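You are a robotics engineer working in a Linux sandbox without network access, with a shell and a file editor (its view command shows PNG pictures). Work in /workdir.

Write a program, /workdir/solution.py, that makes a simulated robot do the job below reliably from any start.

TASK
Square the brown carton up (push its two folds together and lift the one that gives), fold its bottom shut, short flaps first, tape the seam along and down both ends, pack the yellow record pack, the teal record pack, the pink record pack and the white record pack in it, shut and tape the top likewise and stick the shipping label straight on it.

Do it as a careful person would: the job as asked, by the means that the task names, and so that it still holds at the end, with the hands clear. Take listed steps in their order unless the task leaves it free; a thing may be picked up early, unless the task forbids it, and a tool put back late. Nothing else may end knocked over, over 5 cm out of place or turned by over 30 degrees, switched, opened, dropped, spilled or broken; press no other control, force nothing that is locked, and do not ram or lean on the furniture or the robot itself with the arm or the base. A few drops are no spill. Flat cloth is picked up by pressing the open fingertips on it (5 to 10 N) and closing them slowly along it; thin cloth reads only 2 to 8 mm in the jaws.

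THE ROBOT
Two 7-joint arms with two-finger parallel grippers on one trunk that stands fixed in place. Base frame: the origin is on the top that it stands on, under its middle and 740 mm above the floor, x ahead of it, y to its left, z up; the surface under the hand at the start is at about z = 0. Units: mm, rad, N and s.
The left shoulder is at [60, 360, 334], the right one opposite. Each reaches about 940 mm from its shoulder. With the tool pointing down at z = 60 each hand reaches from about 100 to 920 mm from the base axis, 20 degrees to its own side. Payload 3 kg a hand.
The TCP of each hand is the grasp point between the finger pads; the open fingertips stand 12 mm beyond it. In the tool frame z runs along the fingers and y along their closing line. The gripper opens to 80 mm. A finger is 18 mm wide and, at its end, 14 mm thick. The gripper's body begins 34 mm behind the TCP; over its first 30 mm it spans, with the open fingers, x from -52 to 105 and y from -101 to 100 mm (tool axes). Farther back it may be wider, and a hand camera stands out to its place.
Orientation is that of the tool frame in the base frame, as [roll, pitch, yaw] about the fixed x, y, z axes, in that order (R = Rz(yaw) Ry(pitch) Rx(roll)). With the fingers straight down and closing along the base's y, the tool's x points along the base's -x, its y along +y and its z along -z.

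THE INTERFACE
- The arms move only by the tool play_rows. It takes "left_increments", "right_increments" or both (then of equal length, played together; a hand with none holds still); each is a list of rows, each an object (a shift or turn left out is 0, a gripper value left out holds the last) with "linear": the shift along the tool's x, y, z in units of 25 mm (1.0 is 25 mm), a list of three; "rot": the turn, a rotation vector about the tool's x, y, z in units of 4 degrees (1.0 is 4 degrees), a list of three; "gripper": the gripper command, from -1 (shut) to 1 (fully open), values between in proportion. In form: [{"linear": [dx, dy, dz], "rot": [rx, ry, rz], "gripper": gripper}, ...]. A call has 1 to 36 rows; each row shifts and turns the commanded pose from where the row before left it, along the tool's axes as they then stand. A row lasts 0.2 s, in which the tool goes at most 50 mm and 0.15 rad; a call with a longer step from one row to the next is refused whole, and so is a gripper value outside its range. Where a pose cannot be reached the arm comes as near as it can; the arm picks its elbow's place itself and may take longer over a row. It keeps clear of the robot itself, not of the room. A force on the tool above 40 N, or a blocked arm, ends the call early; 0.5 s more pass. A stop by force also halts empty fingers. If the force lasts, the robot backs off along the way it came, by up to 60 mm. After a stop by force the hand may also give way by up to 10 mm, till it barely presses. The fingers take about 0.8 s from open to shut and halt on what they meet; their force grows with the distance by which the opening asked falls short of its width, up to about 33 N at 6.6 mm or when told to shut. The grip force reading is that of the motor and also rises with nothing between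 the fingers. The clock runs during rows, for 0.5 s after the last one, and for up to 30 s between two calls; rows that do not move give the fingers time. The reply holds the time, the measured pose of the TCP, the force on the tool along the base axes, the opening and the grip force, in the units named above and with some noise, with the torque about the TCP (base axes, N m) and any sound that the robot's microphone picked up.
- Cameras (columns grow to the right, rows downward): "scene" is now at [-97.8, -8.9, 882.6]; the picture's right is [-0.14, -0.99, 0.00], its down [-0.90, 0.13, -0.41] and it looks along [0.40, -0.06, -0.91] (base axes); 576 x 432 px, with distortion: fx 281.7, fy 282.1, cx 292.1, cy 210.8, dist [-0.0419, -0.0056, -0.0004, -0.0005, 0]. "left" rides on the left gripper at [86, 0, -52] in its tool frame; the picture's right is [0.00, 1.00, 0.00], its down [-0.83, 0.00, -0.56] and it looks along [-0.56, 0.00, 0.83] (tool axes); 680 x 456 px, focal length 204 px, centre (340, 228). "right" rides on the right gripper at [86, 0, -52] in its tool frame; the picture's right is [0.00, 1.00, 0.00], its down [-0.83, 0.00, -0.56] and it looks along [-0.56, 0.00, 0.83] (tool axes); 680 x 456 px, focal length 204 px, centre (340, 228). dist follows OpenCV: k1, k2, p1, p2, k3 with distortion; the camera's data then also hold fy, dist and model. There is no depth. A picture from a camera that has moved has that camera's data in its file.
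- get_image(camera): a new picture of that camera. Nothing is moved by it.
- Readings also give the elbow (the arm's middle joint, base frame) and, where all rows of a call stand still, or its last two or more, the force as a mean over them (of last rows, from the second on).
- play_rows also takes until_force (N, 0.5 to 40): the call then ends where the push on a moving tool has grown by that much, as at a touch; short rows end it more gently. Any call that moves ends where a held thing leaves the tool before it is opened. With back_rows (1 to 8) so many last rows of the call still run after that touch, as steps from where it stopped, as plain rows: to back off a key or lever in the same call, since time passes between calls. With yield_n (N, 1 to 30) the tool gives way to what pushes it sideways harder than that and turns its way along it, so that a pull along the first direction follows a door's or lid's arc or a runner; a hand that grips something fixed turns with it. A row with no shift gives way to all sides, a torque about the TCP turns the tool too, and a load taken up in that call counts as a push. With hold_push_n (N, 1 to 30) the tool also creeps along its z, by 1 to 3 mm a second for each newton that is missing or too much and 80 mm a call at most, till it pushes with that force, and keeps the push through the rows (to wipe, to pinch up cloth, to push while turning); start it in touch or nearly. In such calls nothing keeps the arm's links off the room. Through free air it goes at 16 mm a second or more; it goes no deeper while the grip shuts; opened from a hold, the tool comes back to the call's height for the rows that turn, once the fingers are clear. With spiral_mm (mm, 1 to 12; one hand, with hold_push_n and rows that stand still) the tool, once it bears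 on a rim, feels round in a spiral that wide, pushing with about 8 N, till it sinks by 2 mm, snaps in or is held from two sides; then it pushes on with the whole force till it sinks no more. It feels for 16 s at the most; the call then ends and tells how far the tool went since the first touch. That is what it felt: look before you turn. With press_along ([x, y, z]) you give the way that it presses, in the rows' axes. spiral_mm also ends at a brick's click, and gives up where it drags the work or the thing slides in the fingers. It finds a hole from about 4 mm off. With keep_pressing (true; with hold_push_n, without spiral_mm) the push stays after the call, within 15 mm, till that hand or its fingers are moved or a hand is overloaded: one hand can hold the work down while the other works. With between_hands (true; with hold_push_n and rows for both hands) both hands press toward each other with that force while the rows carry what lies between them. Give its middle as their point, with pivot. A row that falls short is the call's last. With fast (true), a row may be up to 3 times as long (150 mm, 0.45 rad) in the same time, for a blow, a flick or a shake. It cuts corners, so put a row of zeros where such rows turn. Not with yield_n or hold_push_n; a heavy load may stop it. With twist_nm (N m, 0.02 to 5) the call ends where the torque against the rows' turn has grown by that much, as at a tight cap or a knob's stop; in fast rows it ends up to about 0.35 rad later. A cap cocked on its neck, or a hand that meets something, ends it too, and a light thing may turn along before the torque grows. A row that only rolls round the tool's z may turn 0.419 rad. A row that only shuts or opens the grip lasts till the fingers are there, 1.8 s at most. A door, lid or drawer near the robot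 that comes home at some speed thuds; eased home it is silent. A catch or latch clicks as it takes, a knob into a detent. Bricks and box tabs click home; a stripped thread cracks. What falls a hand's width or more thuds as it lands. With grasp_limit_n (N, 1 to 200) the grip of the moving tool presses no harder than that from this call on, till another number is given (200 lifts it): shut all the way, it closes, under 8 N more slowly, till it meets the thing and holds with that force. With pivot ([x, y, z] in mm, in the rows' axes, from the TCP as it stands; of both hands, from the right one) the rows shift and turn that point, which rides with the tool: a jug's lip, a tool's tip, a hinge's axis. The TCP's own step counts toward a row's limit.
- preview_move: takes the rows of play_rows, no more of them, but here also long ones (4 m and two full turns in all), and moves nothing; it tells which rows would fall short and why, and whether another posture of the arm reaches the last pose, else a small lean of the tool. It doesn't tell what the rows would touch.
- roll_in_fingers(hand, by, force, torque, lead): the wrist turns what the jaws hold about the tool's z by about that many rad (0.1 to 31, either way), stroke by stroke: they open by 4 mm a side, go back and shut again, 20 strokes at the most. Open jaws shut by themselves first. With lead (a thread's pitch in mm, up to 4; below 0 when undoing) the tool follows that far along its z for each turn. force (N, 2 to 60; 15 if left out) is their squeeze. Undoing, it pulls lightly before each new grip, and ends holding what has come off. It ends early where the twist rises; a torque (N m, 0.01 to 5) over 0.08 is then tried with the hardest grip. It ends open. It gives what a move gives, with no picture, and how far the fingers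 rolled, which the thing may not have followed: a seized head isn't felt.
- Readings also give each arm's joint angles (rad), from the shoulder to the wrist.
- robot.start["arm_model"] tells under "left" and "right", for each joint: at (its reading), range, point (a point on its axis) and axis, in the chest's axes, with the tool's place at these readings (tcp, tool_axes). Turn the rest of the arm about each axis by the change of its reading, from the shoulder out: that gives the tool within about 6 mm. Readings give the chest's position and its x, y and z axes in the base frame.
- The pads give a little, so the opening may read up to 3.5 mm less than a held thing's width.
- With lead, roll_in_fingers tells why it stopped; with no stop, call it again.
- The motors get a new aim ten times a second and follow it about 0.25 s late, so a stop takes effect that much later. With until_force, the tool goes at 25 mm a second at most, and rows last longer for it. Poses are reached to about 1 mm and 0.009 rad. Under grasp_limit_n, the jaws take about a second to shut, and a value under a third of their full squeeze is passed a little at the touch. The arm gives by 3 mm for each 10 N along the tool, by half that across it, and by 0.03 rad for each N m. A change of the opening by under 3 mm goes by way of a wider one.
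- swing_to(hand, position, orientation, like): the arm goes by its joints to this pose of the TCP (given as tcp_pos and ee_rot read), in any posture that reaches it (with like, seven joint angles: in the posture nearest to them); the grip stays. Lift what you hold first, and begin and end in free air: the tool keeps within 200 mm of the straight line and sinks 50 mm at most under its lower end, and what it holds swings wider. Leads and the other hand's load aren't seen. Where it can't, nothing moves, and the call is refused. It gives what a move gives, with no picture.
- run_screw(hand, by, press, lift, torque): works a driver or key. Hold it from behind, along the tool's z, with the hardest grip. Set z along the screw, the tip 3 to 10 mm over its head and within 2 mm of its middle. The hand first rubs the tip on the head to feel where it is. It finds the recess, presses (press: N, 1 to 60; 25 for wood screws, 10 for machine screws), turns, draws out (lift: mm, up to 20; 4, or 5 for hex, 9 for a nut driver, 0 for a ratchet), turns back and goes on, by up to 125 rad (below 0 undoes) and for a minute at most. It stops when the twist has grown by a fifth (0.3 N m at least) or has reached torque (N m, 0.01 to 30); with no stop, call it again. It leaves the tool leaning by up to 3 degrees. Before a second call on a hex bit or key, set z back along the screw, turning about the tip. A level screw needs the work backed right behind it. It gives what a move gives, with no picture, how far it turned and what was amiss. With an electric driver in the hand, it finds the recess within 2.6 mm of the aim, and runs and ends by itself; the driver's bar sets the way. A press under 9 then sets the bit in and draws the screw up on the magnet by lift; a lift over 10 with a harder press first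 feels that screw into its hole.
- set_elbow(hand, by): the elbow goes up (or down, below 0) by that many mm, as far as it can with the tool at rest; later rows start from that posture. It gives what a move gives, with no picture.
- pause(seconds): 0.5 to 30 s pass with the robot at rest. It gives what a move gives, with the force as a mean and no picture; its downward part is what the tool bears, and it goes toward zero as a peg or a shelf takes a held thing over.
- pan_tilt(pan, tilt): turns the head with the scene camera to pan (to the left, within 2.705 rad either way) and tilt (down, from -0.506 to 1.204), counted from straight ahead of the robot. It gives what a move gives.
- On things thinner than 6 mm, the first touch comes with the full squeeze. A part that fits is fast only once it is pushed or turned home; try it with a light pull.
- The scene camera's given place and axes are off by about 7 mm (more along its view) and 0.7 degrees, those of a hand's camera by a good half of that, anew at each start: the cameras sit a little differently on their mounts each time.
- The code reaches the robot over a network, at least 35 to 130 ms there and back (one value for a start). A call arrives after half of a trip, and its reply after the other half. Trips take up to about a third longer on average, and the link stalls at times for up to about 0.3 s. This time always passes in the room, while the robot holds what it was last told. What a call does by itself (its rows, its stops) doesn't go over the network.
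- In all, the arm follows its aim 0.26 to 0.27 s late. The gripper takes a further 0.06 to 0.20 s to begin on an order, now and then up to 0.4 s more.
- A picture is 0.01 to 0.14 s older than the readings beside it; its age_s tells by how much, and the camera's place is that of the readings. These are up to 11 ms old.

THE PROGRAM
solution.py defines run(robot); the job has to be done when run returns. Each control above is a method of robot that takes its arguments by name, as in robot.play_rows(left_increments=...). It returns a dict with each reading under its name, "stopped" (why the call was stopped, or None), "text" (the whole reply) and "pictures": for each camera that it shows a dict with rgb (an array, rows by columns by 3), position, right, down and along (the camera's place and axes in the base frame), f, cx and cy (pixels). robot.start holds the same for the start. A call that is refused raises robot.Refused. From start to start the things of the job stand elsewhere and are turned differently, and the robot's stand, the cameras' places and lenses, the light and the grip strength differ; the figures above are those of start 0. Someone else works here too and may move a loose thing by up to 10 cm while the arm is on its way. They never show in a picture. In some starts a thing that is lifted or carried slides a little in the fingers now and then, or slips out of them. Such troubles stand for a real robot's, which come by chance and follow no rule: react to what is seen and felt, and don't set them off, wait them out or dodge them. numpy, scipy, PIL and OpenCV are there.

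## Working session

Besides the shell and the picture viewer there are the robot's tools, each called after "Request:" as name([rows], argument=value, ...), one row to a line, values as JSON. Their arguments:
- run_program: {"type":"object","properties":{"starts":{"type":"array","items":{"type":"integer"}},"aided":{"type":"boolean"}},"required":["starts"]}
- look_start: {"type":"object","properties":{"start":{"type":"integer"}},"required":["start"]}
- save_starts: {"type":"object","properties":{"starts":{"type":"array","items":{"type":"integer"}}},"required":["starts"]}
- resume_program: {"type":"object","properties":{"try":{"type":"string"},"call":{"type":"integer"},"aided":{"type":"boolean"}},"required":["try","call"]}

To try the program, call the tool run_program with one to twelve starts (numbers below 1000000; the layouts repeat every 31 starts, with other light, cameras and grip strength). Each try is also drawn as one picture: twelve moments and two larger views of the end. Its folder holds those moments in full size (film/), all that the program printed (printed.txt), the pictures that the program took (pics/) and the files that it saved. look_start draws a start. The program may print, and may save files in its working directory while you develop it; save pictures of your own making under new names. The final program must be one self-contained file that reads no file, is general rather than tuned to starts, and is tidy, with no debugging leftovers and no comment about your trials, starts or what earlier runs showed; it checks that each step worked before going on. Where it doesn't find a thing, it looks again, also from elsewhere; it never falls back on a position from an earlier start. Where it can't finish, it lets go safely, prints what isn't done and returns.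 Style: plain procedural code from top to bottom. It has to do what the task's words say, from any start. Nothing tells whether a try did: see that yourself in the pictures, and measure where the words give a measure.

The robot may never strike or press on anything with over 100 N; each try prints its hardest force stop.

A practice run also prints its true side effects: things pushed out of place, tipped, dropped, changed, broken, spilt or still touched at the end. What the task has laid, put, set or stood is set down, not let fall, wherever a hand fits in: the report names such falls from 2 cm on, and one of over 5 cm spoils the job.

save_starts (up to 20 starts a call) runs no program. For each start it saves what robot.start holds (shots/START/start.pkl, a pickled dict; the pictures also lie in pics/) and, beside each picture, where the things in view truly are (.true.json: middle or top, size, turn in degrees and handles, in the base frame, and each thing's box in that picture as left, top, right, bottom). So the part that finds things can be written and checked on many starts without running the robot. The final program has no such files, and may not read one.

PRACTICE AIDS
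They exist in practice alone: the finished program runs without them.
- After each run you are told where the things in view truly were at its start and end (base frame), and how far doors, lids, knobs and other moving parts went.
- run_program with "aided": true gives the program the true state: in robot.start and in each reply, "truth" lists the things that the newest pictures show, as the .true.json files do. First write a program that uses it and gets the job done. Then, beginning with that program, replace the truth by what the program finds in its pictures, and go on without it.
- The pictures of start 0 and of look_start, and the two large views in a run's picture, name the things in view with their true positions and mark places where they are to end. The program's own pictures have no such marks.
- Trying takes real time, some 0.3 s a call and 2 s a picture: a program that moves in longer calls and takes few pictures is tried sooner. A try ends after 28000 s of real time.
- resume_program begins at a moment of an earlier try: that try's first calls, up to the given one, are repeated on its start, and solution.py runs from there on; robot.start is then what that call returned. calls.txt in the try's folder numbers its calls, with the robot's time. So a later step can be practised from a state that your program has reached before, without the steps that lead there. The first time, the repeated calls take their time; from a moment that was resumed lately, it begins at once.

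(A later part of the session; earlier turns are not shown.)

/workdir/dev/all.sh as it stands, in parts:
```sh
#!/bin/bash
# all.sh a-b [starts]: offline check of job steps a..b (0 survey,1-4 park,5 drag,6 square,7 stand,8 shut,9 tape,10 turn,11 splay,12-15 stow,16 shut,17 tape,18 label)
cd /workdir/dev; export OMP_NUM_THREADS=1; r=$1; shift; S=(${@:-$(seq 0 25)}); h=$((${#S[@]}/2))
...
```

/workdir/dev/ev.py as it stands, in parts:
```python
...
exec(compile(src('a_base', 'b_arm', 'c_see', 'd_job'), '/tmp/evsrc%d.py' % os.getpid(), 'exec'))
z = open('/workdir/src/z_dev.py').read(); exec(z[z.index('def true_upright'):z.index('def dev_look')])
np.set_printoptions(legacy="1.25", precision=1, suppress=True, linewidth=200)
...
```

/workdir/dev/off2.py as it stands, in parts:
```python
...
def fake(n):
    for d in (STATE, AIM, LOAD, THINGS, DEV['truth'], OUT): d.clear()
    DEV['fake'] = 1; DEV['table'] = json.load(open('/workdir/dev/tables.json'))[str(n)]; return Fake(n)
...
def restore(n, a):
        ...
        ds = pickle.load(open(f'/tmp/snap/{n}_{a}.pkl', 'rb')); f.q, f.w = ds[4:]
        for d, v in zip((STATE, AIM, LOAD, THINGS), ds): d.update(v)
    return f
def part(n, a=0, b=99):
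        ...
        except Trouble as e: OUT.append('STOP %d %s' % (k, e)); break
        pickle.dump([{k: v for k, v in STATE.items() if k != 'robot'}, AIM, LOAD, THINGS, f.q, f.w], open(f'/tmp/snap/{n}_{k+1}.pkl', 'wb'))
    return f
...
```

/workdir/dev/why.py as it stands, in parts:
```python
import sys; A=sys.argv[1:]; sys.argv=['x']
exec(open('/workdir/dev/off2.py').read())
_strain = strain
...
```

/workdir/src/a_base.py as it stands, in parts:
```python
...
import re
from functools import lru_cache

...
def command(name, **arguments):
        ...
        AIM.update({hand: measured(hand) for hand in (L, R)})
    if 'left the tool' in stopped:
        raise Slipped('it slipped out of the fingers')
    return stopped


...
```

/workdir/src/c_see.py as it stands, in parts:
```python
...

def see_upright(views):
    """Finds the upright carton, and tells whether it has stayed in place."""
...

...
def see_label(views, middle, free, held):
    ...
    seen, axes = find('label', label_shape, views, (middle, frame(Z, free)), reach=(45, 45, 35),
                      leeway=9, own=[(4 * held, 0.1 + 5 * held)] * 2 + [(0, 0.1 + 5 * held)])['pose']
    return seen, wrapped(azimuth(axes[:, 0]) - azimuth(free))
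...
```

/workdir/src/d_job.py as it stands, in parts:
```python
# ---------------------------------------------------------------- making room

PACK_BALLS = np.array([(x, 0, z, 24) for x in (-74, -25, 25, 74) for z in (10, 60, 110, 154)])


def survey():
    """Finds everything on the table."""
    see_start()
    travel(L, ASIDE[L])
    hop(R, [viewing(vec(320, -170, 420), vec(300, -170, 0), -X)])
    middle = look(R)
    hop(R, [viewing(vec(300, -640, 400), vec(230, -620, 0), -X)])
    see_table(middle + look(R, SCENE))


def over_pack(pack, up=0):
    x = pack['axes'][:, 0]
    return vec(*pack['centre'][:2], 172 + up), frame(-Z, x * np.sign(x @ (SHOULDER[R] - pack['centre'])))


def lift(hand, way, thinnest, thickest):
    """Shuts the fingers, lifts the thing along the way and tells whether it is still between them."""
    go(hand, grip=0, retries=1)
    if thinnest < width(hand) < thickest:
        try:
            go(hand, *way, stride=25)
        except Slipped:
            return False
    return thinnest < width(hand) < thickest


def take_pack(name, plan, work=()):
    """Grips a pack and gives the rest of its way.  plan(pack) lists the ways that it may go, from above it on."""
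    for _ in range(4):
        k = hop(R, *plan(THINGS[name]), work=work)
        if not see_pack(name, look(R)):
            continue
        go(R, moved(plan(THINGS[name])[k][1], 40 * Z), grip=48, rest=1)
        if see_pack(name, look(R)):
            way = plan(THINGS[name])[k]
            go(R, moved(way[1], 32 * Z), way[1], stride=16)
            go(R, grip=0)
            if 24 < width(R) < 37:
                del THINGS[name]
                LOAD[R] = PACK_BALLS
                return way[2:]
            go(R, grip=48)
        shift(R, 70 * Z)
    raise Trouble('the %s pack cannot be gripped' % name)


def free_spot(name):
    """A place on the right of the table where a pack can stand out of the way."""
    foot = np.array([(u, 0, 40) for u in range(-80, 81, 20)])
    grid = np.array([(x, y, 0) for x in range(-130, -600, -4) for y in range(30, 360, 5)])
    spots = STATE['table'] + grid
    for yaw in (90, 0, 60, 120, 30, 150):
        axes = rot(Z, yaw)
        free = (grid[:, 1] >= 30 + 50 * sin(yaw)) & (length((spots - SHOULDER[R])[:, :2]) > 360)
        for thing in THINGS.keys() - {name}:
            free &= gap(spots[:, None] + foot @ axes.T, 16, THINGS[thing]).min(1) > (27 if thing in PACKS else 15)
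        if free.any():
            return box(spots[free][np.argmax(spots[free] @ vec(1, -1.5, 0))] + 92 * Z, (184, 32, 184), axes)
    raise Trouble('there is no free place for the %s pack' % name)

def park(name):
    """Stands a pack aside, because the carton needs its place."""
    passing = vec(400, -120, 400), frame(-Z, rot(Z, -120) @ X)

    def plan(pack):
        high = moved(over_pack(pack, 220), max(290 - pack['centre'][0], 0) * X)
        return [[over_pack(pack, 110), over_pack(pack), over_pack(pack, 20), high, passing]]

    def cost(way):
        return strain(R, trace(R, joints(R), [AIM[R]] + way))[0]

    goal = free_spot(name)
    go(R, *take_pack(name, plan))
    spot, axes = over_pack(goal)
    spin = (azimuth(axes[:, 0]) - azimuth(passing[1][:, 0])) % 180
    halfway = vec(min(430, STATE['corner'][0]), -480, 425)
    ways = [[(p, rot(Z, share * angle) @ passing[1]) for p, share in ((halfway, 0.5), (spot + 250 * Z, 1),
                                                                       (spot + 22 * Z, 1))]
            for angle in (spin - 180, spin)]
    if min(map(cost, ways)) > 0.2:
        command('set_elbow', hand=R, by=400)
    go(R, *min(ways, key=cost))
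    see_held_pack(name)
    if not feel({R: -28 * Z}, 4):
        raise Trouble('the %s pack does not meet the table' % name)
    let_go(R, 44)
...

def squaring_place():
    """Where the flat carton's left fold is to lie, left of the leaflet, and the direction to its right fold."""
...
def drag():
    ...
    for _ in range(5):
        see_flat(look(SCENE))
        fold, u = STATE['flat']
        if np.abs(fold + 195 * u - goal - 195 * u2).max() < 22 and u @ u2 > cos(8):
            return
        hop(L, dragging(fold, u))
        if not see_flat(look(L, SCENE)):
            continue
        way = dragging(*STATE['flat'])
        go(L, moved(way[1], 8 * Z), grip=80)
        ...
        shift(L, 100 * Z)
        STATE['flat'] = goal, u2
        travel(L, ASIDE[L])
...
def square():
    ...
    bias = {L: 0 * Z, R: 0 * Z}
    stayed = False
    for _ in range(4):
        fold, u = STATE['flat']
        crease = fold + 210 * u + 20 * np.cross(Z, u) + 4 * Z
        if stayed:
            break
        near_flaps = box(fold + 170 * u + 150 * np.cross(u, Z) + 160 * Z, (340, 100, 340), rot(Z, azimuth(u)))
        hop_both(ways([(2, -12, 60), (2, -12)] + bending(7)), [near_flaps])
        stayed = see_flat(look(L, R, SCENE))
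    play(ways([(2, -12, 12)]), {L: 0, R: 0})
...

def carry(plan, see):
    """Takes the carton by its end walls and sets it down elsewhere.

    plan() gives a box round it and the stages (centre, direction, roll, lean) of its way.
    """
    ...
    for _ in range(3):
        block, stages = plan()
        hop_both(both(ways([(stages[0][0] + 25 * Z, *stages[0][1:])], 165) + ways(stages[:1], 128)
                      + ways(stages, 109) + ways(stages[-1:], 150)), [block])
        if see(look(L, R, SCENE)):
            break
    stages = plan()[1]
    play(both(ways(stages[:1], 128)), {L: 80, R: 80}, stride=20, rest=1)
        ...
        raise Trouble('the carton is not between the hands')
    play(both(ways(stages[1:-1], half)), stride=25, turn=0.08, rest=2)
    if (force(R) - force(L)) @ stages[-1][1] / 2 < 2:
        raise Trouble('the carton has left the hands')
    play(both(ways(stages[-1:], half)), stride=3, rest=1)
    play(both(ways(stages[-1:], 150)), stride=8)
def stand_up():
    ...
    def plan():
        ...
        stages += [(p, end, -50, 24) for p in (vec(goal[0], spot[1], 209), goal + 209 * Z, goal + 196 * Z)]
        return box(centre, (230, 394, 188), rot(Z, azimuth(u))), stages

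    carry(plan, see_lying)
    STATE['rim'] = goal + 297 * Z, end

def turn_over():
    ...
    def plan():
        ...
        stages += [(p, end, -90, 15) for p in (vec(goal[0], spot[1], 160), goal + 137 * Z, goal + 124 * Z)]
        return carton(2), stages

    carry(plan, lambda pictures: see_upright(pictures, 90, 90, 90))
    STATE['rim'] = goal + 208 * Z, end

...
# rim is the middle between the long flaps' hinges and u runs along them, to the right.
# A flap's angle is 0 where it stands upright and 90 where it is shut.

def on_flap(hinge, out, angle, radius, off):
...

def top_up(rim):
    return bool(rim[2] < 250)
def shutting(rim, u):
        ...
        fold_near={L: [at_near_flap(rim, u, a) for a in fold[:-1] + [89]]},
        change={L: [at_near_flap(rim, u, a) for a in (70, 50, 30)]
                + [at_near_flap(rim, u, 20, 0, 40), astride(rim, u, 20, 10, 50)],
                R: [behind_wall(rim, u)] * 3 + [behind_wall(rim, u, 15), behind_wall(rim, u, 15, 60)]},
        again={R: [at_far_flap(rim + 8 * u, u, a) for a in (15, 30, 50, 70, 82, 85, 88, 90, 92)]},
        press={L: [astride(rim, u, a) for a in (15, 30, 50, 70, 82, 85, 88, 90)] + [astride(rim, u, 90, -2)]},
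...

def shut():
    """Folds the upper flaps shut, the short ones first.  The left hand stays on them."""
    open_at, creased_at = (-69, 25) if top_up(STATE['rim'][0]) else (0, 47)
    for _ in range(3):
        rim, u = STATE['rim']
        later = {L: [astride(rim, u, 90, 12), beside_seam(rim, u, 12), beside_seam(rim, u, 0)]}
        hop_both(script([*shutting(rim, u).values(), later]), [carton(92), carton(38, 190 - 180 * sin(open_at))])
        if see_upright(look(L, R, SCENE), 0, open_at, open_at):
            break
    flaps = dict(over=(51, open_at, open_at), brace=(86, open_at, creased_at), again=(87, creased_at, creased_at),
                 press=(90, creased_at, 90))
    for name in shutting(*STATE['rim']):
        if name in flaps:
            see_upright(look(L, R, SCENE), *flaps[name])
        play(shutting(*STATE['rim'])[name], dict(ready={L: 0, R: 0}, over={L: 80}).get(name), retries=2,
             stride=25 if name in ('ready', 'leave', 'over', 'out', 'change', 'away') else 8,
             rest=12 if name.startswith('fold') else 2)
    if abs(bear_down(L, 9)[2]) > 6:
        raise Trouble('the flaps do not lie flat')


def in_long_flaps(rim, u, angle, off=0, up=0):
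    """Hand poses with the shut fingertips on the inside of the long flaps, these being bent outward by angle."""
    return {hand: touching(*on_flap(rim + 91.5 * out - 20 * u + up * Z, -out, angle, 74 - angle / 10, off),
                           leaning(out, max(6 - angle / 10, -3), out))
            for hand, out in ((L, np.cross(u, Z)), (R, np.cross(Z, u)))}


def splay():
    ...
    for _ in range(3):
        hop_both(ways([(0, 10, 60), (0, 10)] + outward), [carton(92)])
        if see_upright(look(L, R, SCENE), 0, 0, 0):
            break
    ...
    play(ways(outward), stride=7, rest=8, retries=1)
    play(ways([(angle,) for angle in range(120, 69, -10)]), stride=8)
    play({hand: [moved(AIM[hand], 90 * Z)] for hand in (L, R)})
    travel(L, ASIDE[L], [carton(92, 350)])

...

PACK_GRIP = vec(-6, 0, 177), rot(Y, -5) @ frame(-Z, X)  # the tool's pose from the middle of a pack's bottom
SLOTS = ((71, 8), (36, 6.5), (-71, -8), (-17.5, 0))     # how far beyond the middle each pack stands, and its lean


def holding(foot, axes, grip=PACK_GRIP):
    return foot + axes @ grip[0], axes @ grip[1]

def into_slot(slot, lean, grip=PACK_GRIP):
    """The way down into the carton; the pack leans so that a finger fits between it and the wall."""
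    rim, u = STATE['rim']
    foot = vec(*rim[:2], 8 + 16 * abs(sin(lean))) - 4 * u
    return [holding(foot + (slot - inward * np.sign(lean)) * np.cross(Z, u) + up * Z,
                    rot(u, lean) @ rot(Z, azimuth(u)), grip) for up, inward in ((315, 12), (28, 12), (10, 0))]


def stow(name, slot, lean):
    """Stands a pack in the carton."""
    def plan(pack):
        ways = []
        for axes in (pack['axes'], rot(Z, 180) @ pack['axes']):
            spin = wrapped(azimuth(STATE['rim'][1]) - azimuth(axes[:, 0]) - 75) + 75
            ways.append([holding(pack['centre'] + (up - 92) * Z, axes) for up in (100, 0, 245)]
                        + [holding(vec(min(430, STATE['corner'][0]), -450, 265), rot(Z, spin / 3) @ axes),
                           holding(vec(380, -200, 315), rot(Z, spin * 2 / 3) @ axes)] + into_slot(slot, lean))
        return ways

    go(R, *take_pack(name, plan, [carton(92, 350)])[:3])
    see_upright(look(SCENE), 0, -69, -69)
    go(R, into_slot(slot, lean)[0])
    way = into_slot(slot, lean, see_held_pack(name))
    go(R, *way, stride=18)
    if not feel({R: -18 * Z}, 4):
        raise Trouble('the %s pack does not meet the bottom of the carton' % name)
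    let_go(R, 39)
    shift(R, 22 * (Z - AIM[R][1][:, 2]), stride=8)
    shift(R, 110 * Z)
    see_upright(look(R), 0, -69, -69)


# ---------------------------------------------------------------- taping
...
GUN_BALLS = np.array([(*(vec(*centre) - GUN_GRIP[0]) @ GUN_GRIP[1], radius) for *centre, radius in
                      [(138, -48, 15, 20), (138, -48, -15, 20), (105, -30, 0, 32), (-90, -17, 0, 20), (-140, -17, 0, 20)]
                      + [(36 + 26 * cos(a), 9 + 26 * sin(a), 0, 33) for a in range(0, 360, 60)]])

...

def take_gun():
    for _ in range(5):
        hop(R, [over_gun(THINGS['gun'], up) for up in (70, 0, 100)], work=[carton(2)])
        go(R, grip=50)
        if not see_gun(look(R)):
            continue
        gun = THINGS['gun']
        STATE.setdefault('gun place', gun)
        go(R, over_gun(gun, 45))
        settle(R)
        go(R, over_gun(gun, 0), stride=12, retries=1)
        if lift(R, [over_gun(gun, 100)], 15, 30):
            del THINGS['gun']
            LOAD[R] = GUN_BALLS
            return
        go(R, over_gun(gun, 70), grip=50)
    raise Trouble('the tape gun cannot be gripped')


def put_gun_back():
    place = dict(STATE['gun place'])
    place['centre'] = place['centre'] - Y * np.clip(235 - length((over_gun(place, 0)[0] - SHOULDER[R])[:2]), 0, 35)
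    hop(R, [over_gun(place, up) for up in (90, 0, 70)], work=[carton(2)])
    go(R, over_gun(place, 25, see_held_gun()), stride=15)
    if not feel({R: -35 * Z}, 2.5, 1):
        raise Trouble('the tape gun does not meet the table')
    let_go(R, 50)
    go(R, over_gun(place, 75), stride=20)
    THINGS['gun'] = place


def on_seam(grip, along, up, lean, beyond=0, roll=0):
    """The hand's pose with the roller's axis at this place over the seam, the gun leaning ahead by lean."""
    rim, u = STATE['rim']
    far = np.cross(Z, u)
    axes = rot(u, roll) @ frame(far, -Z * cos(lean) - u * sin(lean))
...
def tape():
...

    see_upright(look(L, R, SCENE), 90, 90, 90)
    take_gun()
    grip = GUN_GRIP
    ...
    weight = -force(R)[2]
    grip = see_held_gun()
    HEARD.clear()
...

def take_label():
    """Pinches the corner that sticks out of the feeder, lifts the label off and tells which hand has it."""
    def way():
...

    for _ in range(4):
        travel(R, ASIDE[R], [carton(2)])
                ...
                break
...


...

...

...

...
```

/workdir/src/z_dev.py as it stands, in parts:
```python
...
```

View /tmp/m.png

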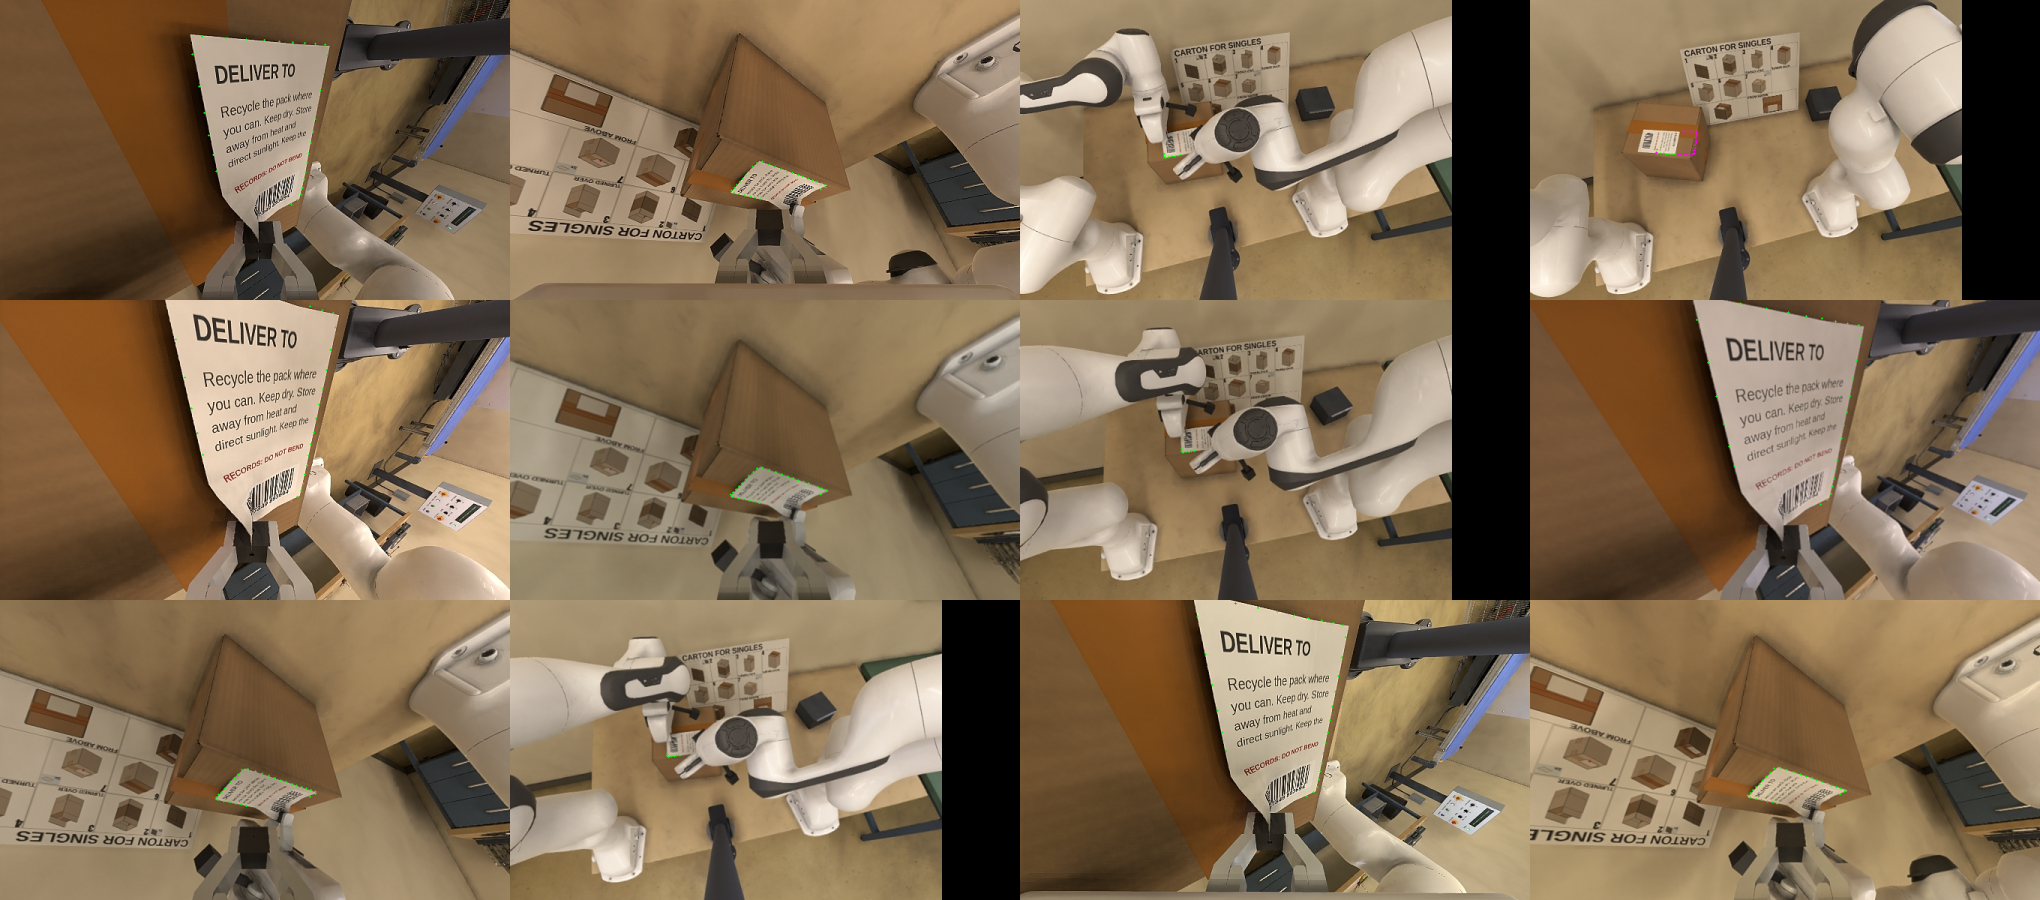

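```bash
cd /workdir/dev; cp -r ../src old/src_v1; python3 - <<'E'
from ed import *
sub('c_see',"own=[(4 * held, 0.1 + 5 * held)] * 2 + [(0, 0.1 + 5 * held)])","own=[(4, 4), (0, 4), (-7, 5)] if held else [(0, 0.1)] * 3)")
D='d_job'
sub(D,'''# ---------------------------------------------------------------- making room

PACK_BALLS = np.array([(x, 0, z, 24) for x in (-74, -25, 25, 74) for z in (10, 60, 110, 154)])


''','''# ---------------------------------------------------------------- looking round

def from_above(y, work):
    """A picture of the table from the right hand, held so far to the left of the robot."""
    hop(R, [viewing(vec(310, y, 415), vec(270, y, 0), -X)], work=work)
    return look(R)


def search(name):
    """Looks for a thing all over the table, from one place after another."""
    last = PLACES[name][0][1] if name in PLACES else 0
    for y in sorted((-640, -400, -170, 60, 220), key=lambda y: abs(y - last)):
        try:
            return see(name, from_above(y, carton(92, 350) + [box((400, -200, 100), (600, 1400, 200))]) + look(SCENE),
                       anywhere=True)
        except Trouble:
            continue
    raise Unseen('the %s is nowhere to be seen' % name)


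def stayed(name, *cameras):
    """Looks at a thing again, searches for it if it is gone, and tells whether it has stayed in place."""
    try:
        return see(name, look(*cameras))
    except Unseen:
        search(name)
        return False


''')
fn(D,'''
def survey():
    """Finds everything on the table."""
    views = look(L, R, SCENE)
    see_fingers(views[0])
    see_fingers(views[1])
    see_table(views)
    unknown = [box((400, -200, 100), (600, 1400, 200)), box((600, -200, 135), (300, 1400, 270))]
    travel(L, ASIDE[L], unknown)
    views += from_above(-170, unknown) + from_above(-640, unknown) + look(SCENE)
    for name in SHAPES:
        try:
            see(name, views if name == 'leaflet' else views[3:], anywhere=True)
        except Unseen:
            search(name)
    see_table(views)


def corner():
    """The leaflet's near left corner."""
    middle, axes = PLACES['leaflet']
    return middle + axes @ vec(-210, -75, 0) + max(0, 190 * axes[1, 1]) * Y


def carton(flaps, wide=190):
    """Boxes round the carton, once it is square.  Where it is upright, its flaps stand so high."""
    if 'rim' in STATE:
        rim, u = STATE['rim']
        return [box((*rim[:2], (rim[2] + flaps) / 2), (220, wide, rim[2] + flaps), frame(Z, u))]
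    if 'lying' in STATE:
        return [box(STATE['lying'][0], (230, 394, 188), frame(Z, STATE['lying'][1]))]
    return []


# ---------------------------------------------------------------- making room
# A grip is the tool's pose in the frame of the thing that it holds.

PARK_GRIP = 80 * Z, frame(-Z, X)
PACK_BALLS = np.array([(x, 0, z, 24) for x in (-74, -25, 25, 74) for z in (10, 60, 110, 154)])
''')
s=open('/workdir/src/d_job.py').read()
def cut(name,last=False):
    global s
    import re
    a=(s.rindex if last else s.index)('\ndef %s('%name)+1; m=re.search(r'\n+(?=\S)',s[a:]); s=s[:a]+s[a+m.end():]
cut('carton',True); cut('holding'); cut('let_go'); s=s.replace('def over_pack(','def holding(')
s=s.replace("STATE['corner']","corner()").replace("[carton(2)]","carton(2)").replace("[carton(92)]","carton(92)").replace("[carton(92, 350)]","carton(92, 350)")
open('/workdir/src/d_job.py','w').write(s)
fn(D,'''
def holding(origin, axes, grip):
    return origin + axes @ grip[0], axes @ grip[1]
''')
fn(D,'''
def grasp(name, thinnest, thickest, load):
    """Shuts the right hand, and tells whether the thing is between its fingers."""
    go(R, grip=0, retries=1)
    if thinnest < width(R) < thickest:
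        (origin, axes), (p, tool_axes) = PLACES[name], measured(R)
        STATE['held'] = name, ((p - origin) @ axes, axes.T @ tool_axes)
        LOAD[R] = load
        del THINGS[name]
    return R in LOAD


def let_go(place, opening):
    """Opens the right hand on the thing that it has set down at this place."""
    go(R, grip=opening, rest=2)
    del LOAD[R]
    note(STATE.pop('held')[0], place)
''')
fn(D,'''
def take_pack(name, plan, work=()):
    """Grips a pack and gives the rest of its way.  plan(centre, axes) is that way, from above the pack on."""
    def ways():
        centre, axes = PLACES[name]
        return [plan(centre, axes), plan(centre, rot(Z, 180) @ axes)]

    for _ in range(5):
        k = hop(R, *ways(), work=work)
        if not stayed(name, R):
            continue
        go(R, moved(ways()[k][1], 40 * Z), grip=48, rest=1)
        if see(name, look(R)):
            way = ways()[k]
            go(R, moved(way[1], 32 * Z), way[1], stride=16)
            if grasp(name, 24, 37, PACK_BALLS):
                return way[2:]
            go(R, grip=48)
        shift(R, 70 * Z)
    raise Trouble('the %s pack cannot be gripped' % name)


def stand_pack(name, centre, grip):
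    """Sets the pack, which hangs a little above that place, down on the table."""
    axes = frame(Z, AIM[R][1][:, 0])
    go(R, holding(centre + 12 * Z, axes, see_held(name, grip)), stride=10)
    if not feel({R: -20 * Z}, 4):
        raise Trouble('the %s pack does not meet the table' % name)
    let_go((centre, axes), 44)
    shift(R, 70 * Z)
    see(name, look(R))
''')
sub(D,"            return box(spots[free][np.argmax(spots[free] @ vec(1, -1.5, 0))] + 92 * Z, (184, 32, 184), axes)","            return spots[free][np.argmax(spots[free] @ vec(1, -1.5, 0))] + 92 * Z, yaw")
fn(D,'''
def park(name):
    """Stands a pack aside, because the carton needs its place."""
    passing = vec(400, -120, 400), frame(-Z, rot(Z, -120) @ X)

    def plan(centre, axes):
        axes = frame(Z, axes[:, 0] * np.sign(axes[:, 0] @ (SHOULDER[R] - centre)))
        return [holding(centre + by, axes, PARK_GRIP)
                for by in (110 * Z, 0, 20 * Z, vec(max(290 - centre[0], 0), 0, 220))] + [passing]

    def cost(way):
        return strain(R, trace(R, joints(R), [AIM[R]] + way))[0]

    spot, yaw = free_spot(name)
    go(R, *take_pack(name, plan))
    spin = (yaw - azimuth(passing[1][:, 0])) % 180
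    halfway = vec(min(430, corner()[0]), -480, 425)
    ways = [[(p, rot(Z, share * angle) @ passing[1])
             for p, share in ((halfway, 0.5), (spot + 330 * Z, 1), (spot + 110 * Z, 1))]
            for angle in (spin - 180, spin)]
    if min(map(cost, ways)) > 0.2:
        command('set_elbow', hand=R, by=400)
    go(R, *min(ways, key=cost))
    stand_pack(name, spot, PARK_GRIP)
''')
sub(D,'def squaring_place():','''def left_fold():
    """The middle of the flat carton's left fold, and the direction from there to its right fold."""
    middle, axes = PLACES['carton']
    return middle - 195 * axes[:, 0], axes[:, 0]


def squaring_place():''',
"""        see_flat(look(SCENE))
        fold, u = STATE['flat']
""","""        stayed('carton', SCENE)
        fold, u = left_fold()
""","see_flat(look(L, SCENE))","see('carton', look(L, SCENE))","dragging(*STATE['flat'])","dragging(*left_fold())",
"STATE['flat'] = goal, u2","note('carton', (goal + 195 * u2, frame(Z, u2)))",
"""    stayed = False
    for _ in range(4):
        fold, u = STATE['flat']
""","""    drag()
    steady = False
    for _ in range(4):
        fold, u = left_fold()
""","        if stayed:\n","        if steady:\n","stayed = see_flat(look(L, R, SCENE))","steady = see('carton', look(L, R, SCENE))",
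"def carry(plan, see):","def carry(plan, see_it):","gives a box round it and the stages","gives the stages","block, stages = plan()","stages = plan()","150)), [block])","150)), carton(2))","if see(look(L, R, SCENE))","if see_it(look(L, R, SCENE))","plan()[1]","plan()",
"        return box(centre, (230, 394, 188), rot(Z, azimuth(u))), stages","        return stages","        return carton(2), stages","        return stages",
"STATE['rim'] = goal + 297 * Z, end","STATE.update(rim=(goal + 297 * Z, end), flaps=(0, 0, 0))","STATE['rim'] = goal + 208 * Z, end","STATE.update(rim=(goal + 208 * Z, end), flaps=(0, 0, 0))",
"lambda pictures: see_upright(pictures, 90, 90, 90)","see_upright",
"""    play(both(ways(stages[1:-1], half)), stride=25, turn=0.08, rest=2)""","""    play(both(ways(stages[1:-1], half)), stride=25, turn=0.08, rest=2, retries=1)""",
"""    play(both(ways(stages[-1:], half)), stride=3, rest=1)""","""    play(both(ways(stages[-1:], half)), stride=3, rest=1, retries=1)""",
"# A flap's angle is 0 where it stands upright and 90 where it is shut.","# A flap's angle is 0 where it stands upright and 90 where it is shut.\n# STATE['flaps'] holds the angles of the short flaps, the near one and the far one.",
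"""        change={L: [at_near_flap(rim, u, a) for a in (70, 50, 30)]
                + [at_near_flap(rim, u, 20, 0, 40), astride(rim, u, 20, 10, 50)],
                R: [behind_wall(rim, u)] * 3 + [behind_wall(rim, u, 15), behind_wall(rim, u, 15, 60)]},
""","""        rise={L: [at_near_flap(rim, u, a) for a in (70, 50, 30)] + [at_near_flap(rim, u, 20, 0, 40)],
              R: [behind_wall(rim, u)] * 3 + [behind_wall(rim, u, 15)]},
        change={L: [astride(rim, u, 20, 10, 50)], R: [behind_wall(rim, u, 15, 60)]},
""",
"see_upright(look(L, R, SCENE), 0, 0, 0)","see_upright(look(L, R, SCENE))",
"""    play(ways([(angle,) for angle in range(120, 69, -10)]), stride=8)
""","""    STATE['flaps'] = 0, -69, -69
    play(ways([(angle,) for angle in range(120, 69, -10)]), stride=8)
""",
"""PACK_GRIP = vec(-6, 0, 177), rot(Y, -5) @ frame(-Z, X)  # the tool's pose from the middle of a pack's bottom
SLOTS = ((71, 8), (36, 6.5), (-71, -8), (-17.5, 0))     #""","""PACK_GRIP = vec(-6, 0, 85), rot(Y, -5) @ frame(-Z, X)
SLOTS = ((71, 8), (36, 6.5), (-71, -8), (-17.5, 0))  #""")
fn(D,'''
def shut():
    """Folds the upper flaps shut, the short ones first.  The left hand stays on them."""
    wide, creased = (-69, 25) if top_up(STATE['rim'][0]) else (0, 47)
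    flaps_after = dict(fold_short=(51, wide, wide), fold_far=(86, wide, creased), fold_near=(87, creased, creased),
                       again=(90, creased, 90), press=(90, 90, 90))
    names = list(shutting(*STATE['rim']))
    if STATE['flaps'][1] > 0:
        names, STATE['flaps'] = names[names.index('change'):], flaps_after['fold_near']
    elif STATE['flaps'][2] > 0:
        names = names[names.index('out'):]
    for _ in range(3):
        rim, u = STATE['rim']
        later = {L: [astride(rim, u, 90, 12), beside_seam(rim, u, 12), beside_seam(rim, u, 0)]}
        hop_both(script([*map(shutting(rim, u).get, names), later]), carton(92) + carton(38, 190 - 180 * sin(wide)))
        if see_upright(look(L, R, SCENE)):
            break
    grips = {'over': {L: 80}, names[0]: {L: 80, R: 0}, 'ready': {L: 0, R: 0}}
    for name in names:
        if name in ('over', 'brace', 'again', 'press'):
            see_upright(look(L, R, SCENE))
        play(shutting(*STATE['rim'])[name], grips.get(name), retries=2, rest=12 if name.startswith('fold') else 2,
             stride=25 if name in ('ready', 'leave', 'over', 'out', 'rise', 'change', 'away') else 8)
        STATE['flaps'] = flaps_after.get(name, STATE['flaps'])
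    if abs(bear_down(L, 9)[2]) > 6:
        raise Trouble('the flaps do not lie flat')
''')
fn(D,'''
def into_slot(slot, lean, grip=PACK_GRIP):
    """The way down into the carton; the pack leans so that a finger fits between it and the wall."""
    rim, u = STATE['rim']
    axes = rot(u, lean) @ frame(Z, u)
    centre = vec(*rim[:2], 8 + 16 * abs(sin(lean))) - 4 * u + 92 * axes[:, 2]
    return [holding(centre + (slot - inward * np.sign(lean)) * np.cross(Z, u) + up * Z, axes, grip)
            for up, inward in ((315, 12), (28, 12), (10, 0))]
''')
fn(D,'''
def stow(name, slot, lean):
    """Stands a pack in the carton."""
    def plan(centre, axes):
        spin = wrapped(azimuth(STATE['rim'][1]) - azimuth(axes[:, 0]) - 75) + 75
        stages = [(centre + up * Z, 0) for up in (100, 0, 245)]
        stages += [(vec(min(430, corner()[0]), -450, 357), spin / 3), (vec(380, -200, 407), spin * 2 / 3)]
        return [holding(p, rot(Z, angle) @ axes, PACK_GRIP) for p, angle in stages] + into_slot(slot, lean)

    go(R, *take_pack(name, plan, carton(92, 350))[:3])
    see_upright(look(SCENE))
    go(R, into_slot(slot, lean)[0])
    go(R, *into_slot(slot, lean, see_held(name, PACK_GRIP)), stride=18)
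    if not feel({R: -18 * Z}, 4):
        raise Trouble('the %s pack does not meet the bottom of the carton' % name)
    let_go(PLACES[name], 39)
    del THINGS[name]
    shift(R, 22 * (Z - AIM[R][1][:, 2]), stride=8, retries=1)
    shift(R, 110 * Z)
    views = look(R, SCENE)
    see_upright(views)
    if share_of(name, views[:1], on_carton(range(-80, 81, 10), slot + np.arange(-30, 31, 5), [-18])) < 0.15:
        raise Trouble('the %s pack does not show in the carton' % name)
''')
sub(D,'''def top_up(rim):''','''def on_carton(alongs, beyonds, ups):
    """A grid of points, counted from the middle of the rim."""
    rim, u = STATE['rim']
    return rim + np.stack(np.meshgrid(alongs, beyonds, ups), -1).reshape(-1, 3) @ frame(Z, u).T


def top_up(rim):''',
"""                      [(138, -48, 15, 20), (138, -48, -15, 20), (105, -30, 0, 32), (-90, -17, 0, 20), (-140, -17, 0, 20)]
""","""                      [(138, -48, 15, 20), (138, -48, -15, 20), (105, -30, 0, 32)]
                      + [(x, -17, 0, 20) for x in (-90, -140)]
""")
fn(D,'''
def over_gun(place, up, grip=GUN_GRIP):
    """The hand's pose over the gun; it leans away from the arm's own base where the gun lies close to it."""
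    p, axes = holding(*place, grip)
    outward = rot(place[1][:, 0], np.clip(0.55 * (235 - length((p - SHOULDER[R])[:2])), 0, 22))
    return p + up * outward @ Z, outward @ axes
''')
fn(D,'''
def take_gun():
    for _ in range(5):
        hop(R, [over_gun(PLACES['gun'], up) for up in (70, 0, 100)], work=carton(2))
        go(R, grip=50)
        if not stayed('gun', R):
            continue
        place = PLACES['gun']
        STATE.setdefault('gun place', place)
        go(R, over_gun(place, 45))
        settle(R)
        go(R, over_gun(place, 0), stride=12, retries=1)
        if grasp('gun', 15, 30, GUN_BALLS):
            return go(R, over_gun(place, 100), stride=25)
        go(R, over_gun(place, 70), grip=50)
    raise Trouble('the tape gun cannot be gripped')


def gun_grip():
    return see_held('gun', (STATE['held'][1][0] * (X + Z) + GUN_GRIP[0] * Y, GUN_GRIP[1]))
''')
fn(D,'''
def put_gun_back():
    origin, axes = STATE['gun place']
    if R not in LOAD:
        if steps((origin, axes), PLACES['gun'], 35, 0.3) == 1:
            return
        take_gun()
    place = origin - Y * np.clip(235 - length((over_gun((origin, axes), 0)[0] - SHOULDER[R])[:2]), 0, 35), axes
    hop(R, [over_gun(place, up) for up in (90, 0, 70)], work=carton(60))
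    go(R, over_gun(place, 25, gun_grip()), stride=15)
    if not feel({R: -35 * Z}, 2.5, 1):
        raise Trouble('the tape gun does not meet the table')
    let_go(place, 50)
    go(R, over_gun(place, 75), stride=20)
    see('gun', look(R))
''')
sub(D,"""    see_upright(look(L, R, SCENE), 90, 90, 90)
    take_gun()""","""    see_upright(look(L, R, SCENE))
    take_gun()""","grip = see_held_gun()","grip = gun_grip()",
"""    put_gun_back()
    see_upright(look(SCENE), 90, 90, 90)
""","""    views = look(SCENE)
    see_upright(views)
    if share_of('orange', views, on_carton(range(-100, 101, 10), (-5, 5), [2])) < 0.75:
        raise Trouble('the tape does not cover the seam')


def seal():
    shut()
    tape()
""")
s=open('/workdir/src/d_job.py').read()
s=s[:s.index('def take_label')]+'''def take_label():
    """Pinches the corner that sticks out of the feeder, lifts the label off and tells which hand has it."""
    def way():
        middle, axes = PLACES['feeder']
        return [at_label(middle, axes[:, 0], *stage) for stage in ((50, 110), (30, 12), (0, 0), (0, 20), (0, 110))]

    for _ in range(4):
        travel(R, ASIDE[R], carton(2))
        hand = L if ranked(L, way(), carton(2))[0][0] < 0.9 else R
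        hop(hand, way(), work=carton(2))
        if see('feeder', look(hand, SCENE)):
            go(hand, way()[1], grip=46, stride=30)
            if see('feeder', look(hand)):
                break
            shift(hand, 100 * Z)
        travel(L, ASIDE[L], carton(2))
    else:
        raise Trouble('the feeder does not stay in place')
    go(hand, way()[1])
    settle(hand)
    go(hand, way()[2], stride=10, rest=1)
    go(hand, way()[3], grip=0, stride=5, rest=2)
    go(hand, way()[4], stride=10)
    middle, axes = PLACES['feeder']
    near_fingers = np.array([(x, y, 108) for x in range(-20, 21, 5) for y in range(-30, 1, 5)])
    if share_of('white', look(hand), middle + near_fingers @ axes.T) < 0.25:
        raise Trouble('the label has not come along')
    LOAD[hand] = np.array([(x, 0, 35, 40) for x in (20, 80)])
    return hand


def label_place():
    rim, u = STATE['rim']
    return rim + 47 * np.cross(u, Z) + 2 * Z, -u


def labelling(hand, off=0, askew=0):
    """The moves by which one hand lays the label on the near flap, and the other pins it and wipes it down.

    They make up for a label that would lie so far off and askew.
    """
    (middle, free), helper = label_place(), other(hand)
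    back = rot(Z, -askew)

    def held(*stages):
        return {hand: [at_label(middle + along * free - back @ (off * (X + Y)), back @ free, out, up, 60)
                       for along, out, up in stages]}

    def pressed(*stages):
        return {helper: [on_label(middle, free, *stage) for stage in stages]}

    return dict(ready={**held((0, -10, 110)), **pressed((-70, -70, 60))},
                lay=held((0, -34, 64), (0, -17, 48), (0, -9, 27)),
                pin=pressed((-45, -27, 25), (-45, -27, 9), (-45, -27, 6)),
                fix=pressed((-45, -27, 0), (-15, -27, 0), (-25, -18, 0)),
                loose=held((0, -8, 32)),
                peel=held((30, 12, 32), (50, 25, 45)),
                away=held((170, 40, 120) if hand == L else (50, 100, 120)),
                wipe=pressed(*[(side * along, across, 0) for side, across in ((1, -27), (-1, -9), (1, 9), (-1, 27))
                               for along in (-46, 46)]))


def stick_label():
    hand = next(iter(LOAD), None) or take_label()
    helper = other(hand)
    hop_both(script(labelling(hand).values()), carton(2))
    see_upright(look(L, R, SCENE))
    moves = labelling(hand)
    play(moves['ready'], {helper: 0}, stride=25, rest=2)
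    play(moves['lay'], stride=6, rest=2)
    seen, askew = see_label(look(L, R, SCENE), *label_place(), held=True)
    if abs(askew) > 3 or length(seen - label_place()[0]) > 7:
        moves = labelling(hand, seen - label_place()[0], askew)
        play(moves['lay'], stride=6, rest=2)
    play(moves['pin'], stride=6, rest=2, retries=1)
    if not feel({helper: -12 * Z}, 2, 0.6):
        raise Trouble('the label is not under the hand')
    for pose in moves['fix'][helper]:
        slide(helper, pose, 5, 7)
    del LOAD[hand]
    play(moves['loose'], {hand: 14}, stride=6, rest=2, retries=1)
    play(moves['peel'], stride=6, rest=2, retries=1)
    play(moves['away'], stride=25, retries=1)
    for pose in moves['wipe'][helper]:
        slide(helper, pose, 5, 7)
    shift(helper, 90 * Z)
    travel(hand, ASIDE[hand], carton(2))
    views = look(helper)
    travel(helper, ASIDE[helper], carton(2))
    views += look(SCENE)
    see_upright(views)
    if abs(see_label(views, *label_place(), held=False)[1]) > 8:
        print('Not done: the label is on the carton, but it is not straight.')


# ---------------------------------------------------------------- the job

def retreat():
    """Draws the hands back, and sets down what the right one holds."""
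    if 'held' in STATE and width(R) < 10:
        del STATE['held'], LOAD[R]
    for hand in (R, L):
        with suppress(Trouble):
            if hand in LOAD:
                shift(hand, np.clip(STATE.get('rim', [Z])[0][2] + 300 - AIM[hand][0][2], 20, 330) * Z, stride=15)
            elif AIM[hand][0][2] < 420:
                shift(hand, 25 * Z - 50 * AIM[hand][1][:, 2], stride=10, retries=1)
    with suppress(Trouble):
        travel(L, ASIDE[L], carton(92, 350))
    if 'held' in STATE and STATE['held'][0] == 'gun':
        put_gun_back()
    elif 'held' in STATE:
        name, grip = STATE['held']
        centre, axes = PLACES[name]
        way = [holding(centre + up * Z, axes, grip) for up in (245, 30)]
        hop(R, way, work=carton(92, 350))
        go(R, way[1])
        stand_pack(name, centre, PACK_GRIP if 'rim' in STATE else PARK_GRIP)
    for hand in (R, L):
        travel(hand, ASIDE[hand], carton(92, 350))


def look_again(packed):
    """Finds the things anew, since a mishap may have moved them."""
    if 'rim' in STATE or 'lying' in STATE:
        with suppress(Trouble):
            (see_upright if 'rim' in STATE else see_lying)(look(SCENE))
    for name in BOUNDS:
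        if name in PLACES and name not in THINGS and name not in packed:
            search(name)


def job():
    """(what, step, arguments) for each step, in their order."""
    return ([('finding the things', survey, ())]
            + [('standing the %s pack aside' % name, park, (name,)) for name in reversed(PACKS)]
            + [('squaring the carton up', square, ()),
               ('standing it up', stand_up, ()),
               ('shutting and taping the bottom', seal, ()),
               ('laying the tape gun down', put_gun_back, ()),
               ('turning the carton over', turn_over, ()),
               ('opening the top', splay, ())]
            + [('packing the %s pack' % name, stow, (name, *slot)) for name, slot in zip(PACKS, SLOTS)]
            + [('shutting and taping the top', seal, ()),
               ('putting the tape gun back', put_gun_back, ()),
               ('sticking the label on', stick_label, ())])


def run(robot):
    STATE.update(robot=robot, readings=robot.start)
    AIM.update({hand: measured(hand) for hand in (L, R)})
    todo, packed, failures = job(), [], 0
    while todo and failures < 3:
        what, step, arguments = todo[0]
        try:
            if failures:
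                look_again(packed)
            step(*arguments)
        except (Trouble, robot.Refused) as trouble:
            print('Trouble in %s: %s' % (what, trouble))
            failures += 1
            with suppress(Trouble, robot.Refused):
                retreat()
        else:
            packed += arguments[:1] if step is stow else ()
            todo, failures = todo[1:], 0
    if todo:
        print('Not done:', '; '.join(what for what, _, _ in todo))
'''
open('/workdir/src/d_job.py','w').write(s)
sub('a_base','from functools','from contextlib import suppress\nfrom functools',
"""    if 'left the tool' in stopped:
""","""    if 'left the tool' in stopped:
        STATE.pop('held', None)
        LOAD.clear()
""")
open('/workdir/src/c_truth.py','w').write('''_t = open('/workdir/src/c_see.py').read(); exec(_t)
def look(*cameras): return [None for c in cameras]
def see_fingers(v): pass
def see_table(v): STATE['table'] = vec(*DEV['table'], 0); THINGS['wall'] = box(STATE['table'] + vec(50, 650, 300), (100, 3000, 1500))
def see(name, views, anywhere=False):
    if name in PLACES: note(name, PLACES[name]); return True
    t = DEV['truth'][dict(leaflet='leaflet', gun='red tape gun', carton='brown carton inside', feeder='shipping label').get(name, name + ' record pack')]; Q = rot(Z, t['yaw']); c = vec(*t.get('centre', t.get('top'))[:2], LIES[name][0])
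    note(name, dict(leaflet=(c - 21.4 * Q[:, 1], Q), carton=(c + Q @ vec(90, 96.5, 0), Q), feeder=(c, rot(Z, -90) @ Q)).get(name, (c, Q))); return True
def see_lying(v): return True
def see_upright(v): return True
def see_held(n, grip): return grip
def see_label(v, m, f, held): return m, 0
def share_of(*a): return 1
''')
s=open('/workdir/src/z_dev.py').read(); a=s.index('def dev_look'); b=s.index('KNOWN =')
s=s[:a]+'''def dev_look(c):
    r = STATE['robot'].get_image(camera=c); s = keep(r); pic = r['pictures'][c]
    if s: log('#%d look' % DEV['n'], s)
    pickle.dump(dict(cam=c, tag=where(), pic=dict(pic, rgb=cv2.imencode('.png', pic['rgb'])[1]), truth=DEV['fresh'], known=DEV['truth'], things=THINGS, places=PLACES, mounts=MOUNTS, load=LOAD, aim=AIM, state={k: v for k, v in STATE.items() if k not in ('robot', 'readings')}, r={k: v for k, v in STATE['readings'].items() if k not in ('pictures', 'truth')}), open('rec_%03d.pkl' % DEV['n'], 'wb'))
    return prepared(c, pic)
if '_t' not in globals():
    def look(*cameras): return [dev_look(c) for c in cameras]
    _locate, _share_of = locate, share_of
    def locate(name, *a, **k):
        b = _locate(name, *a, **k); log('    see#%d' % DEV['n'], name, b['pose'][0][:2].round(), '%.0f' % azimuth(b['pose'][1][:, 0]), 'sh%.0f' % (100 * b['share']), b['values'].round()); return b
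    def share_of(c, *a):
        v = _share_of(c, *a); log('    share#%d' % DEV['n'], c, '%.2f' % v); return v
'''+s[b:]
open('/workdir/src/z_dev.py','w').write(s)
sub('z_dev',"    look(L, R, SCENE); log('END","    look(SCENE); log('END","'wrapper', 'attempt'","'seal', 'stayed'")
sub('/workdir/dev/off2.py',"for d in (STATE, AIM, LOAD, THINGS, DEV","for d in (STATE, AIM, LOAD, THINGS, PLACES, DEV","ds[4:]","ds[5:]","zip((STATE, AIM, LOAD, THINGS), ds)","zip((STATE, AIM, LOAD, THINGS, PLACES), ds)","LOAD, THINGS, f.q","LOAD, THINGS, PLACES, f.q")
sub('/workdir/dev/all.sh',"5 drag,6 square,7 stand,8 shut,9 tape,10 turn,11 splay,12-15 stow,16 shut,17 tape,18 label","5 square,6 stand,7 seal,8 gun,9 turn,10 splay,11-14 stow,15 seal,16 gun,17 label")
E
cat /tmp/b.txt | cut -c1-200; ./mk.sh see; time ./all.sh 0-17 12 16
```

```text
8 le e2/0 s61 f0 | 646,-831 s33 | gu e1/0 s57 f0 | ca e2/0 s35 f0 | ye e2/1 s39 f0 | te e2/0 s45 f0 | pi e2/0 s51 f0 | fe e1/0 s60 f10@447,-165 | wh e1/0 s46 f23@533,25 [ 647. -829.] 19s
14 le e0/1 s55 f0 | 647,-830 s32 | gu e1/0 s49 f0 | ca e2/0 s33 f0 | ye e2/0 s39 f0 | te e1/1 s40 f0 | pi e2/0 s51 f0 | fe e1/0 s58 f27@538,-278 | wh e1/0 s41 f27@544,14 [ 647. -829.] 20s
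17 le e1/0 s57 f0 | 648,-830 s32 | gu e1/0 s55 f0 | ca e1/1 s33 f0 | ye e1/1 s47 f0 | te e2/0 s39 f0 | pi e2/1 s45 f0 | fe e1/0 s54 f13@462,-28 | wh e1/0 s37 f18@536,-29 [ 647. -830.] 20s
1781 ../solution.py
Traceback (most recent call last):
  File "/workdir/dev/off2.py", line 88, in <module>
    try: f = part(n, a, b)
             ~~~~^^^^^^^^^
  File "/workdir/dev/off2.py", line 79, in part
    try: step(*args)
         ~~~~^^^^^^^
  File "/workdir/src/d_job.py", line 33, in survey
    see_fingers(views[0])
    ^^^^^^^^^^^
NameError: name 'see_fingers' is not defined
Traceback (most recent call last):
  File "/workdir/dev/off2.py", line 88, in <module>
    try: f = part(n, a, b)
             ~~~~^^^^^^^^^
  File "/workdir/dev/off2.py", line 79, in part
    try: step(*args)
         ~~~~^^^^^^^
  File "/workdir/src/d_job.py", line 33, in survey
    see_fingers(views[0])
    ^^^^^^^^^^^
NameError: name 'see_fingers' is not definedTraceback (most recent call last):
  File "<stdin>", line 91, in <module>
  File "/workdir/dev/ed.py", line 9, in fn
    name = re.match(r'def (\w+)', new)[1]; a = s.index('def %s(' % name) if s.startswith('def %s(' % name) else s.index('\ndef %s(' % name) + 1
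                                                                                                                ~~~~~~~^^^^^^^^^^^^^^^^^^^^
ValueError: substring not found

real	0m0.798s
user	0m0.794s
sys	0m0.110s
```

```bash
d=$(ls -td /tmp/bash_jobs.1000/*/ | head -3); for k in $d; do ls -la $k; done; grep -l "def look_again" -r /tmp/bash_jobs.1000 2>/dev/null | head
```

```text
total 16
drwx------ 2 agent agent 4096 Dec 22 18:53 .
drwx------ 4 agent agent 4096 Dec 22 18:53 ..
-rw-r--r-- 1 agent agent    5 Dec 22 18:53 pid
-rw-r--r-- 1 agent agent    0 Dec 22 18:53 stderr
-rw-r--r-- 1 agent agent    0 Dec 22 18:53 stdout
-rw-r--r-- 1 agent agent  312 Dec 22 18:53 waiter
total 28
drwx------ 2 agent agent 4096 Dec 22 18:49 .
drwx------ 4 agent agent 4096 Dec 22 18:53 ..
-rw-r--r-- 1 agent agent    5 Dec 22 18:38 pid
-rw-r--r-- 1 agent agent    2 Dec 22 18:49 rc
-rw-r--r-- 1 agent agent  119 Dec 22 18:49 stderr
-rw-r--r-- 1 agent agent 3833 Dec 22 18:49 stdout
-rw-r--r-- 1 agent agent  312 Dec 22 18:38 waiter
```

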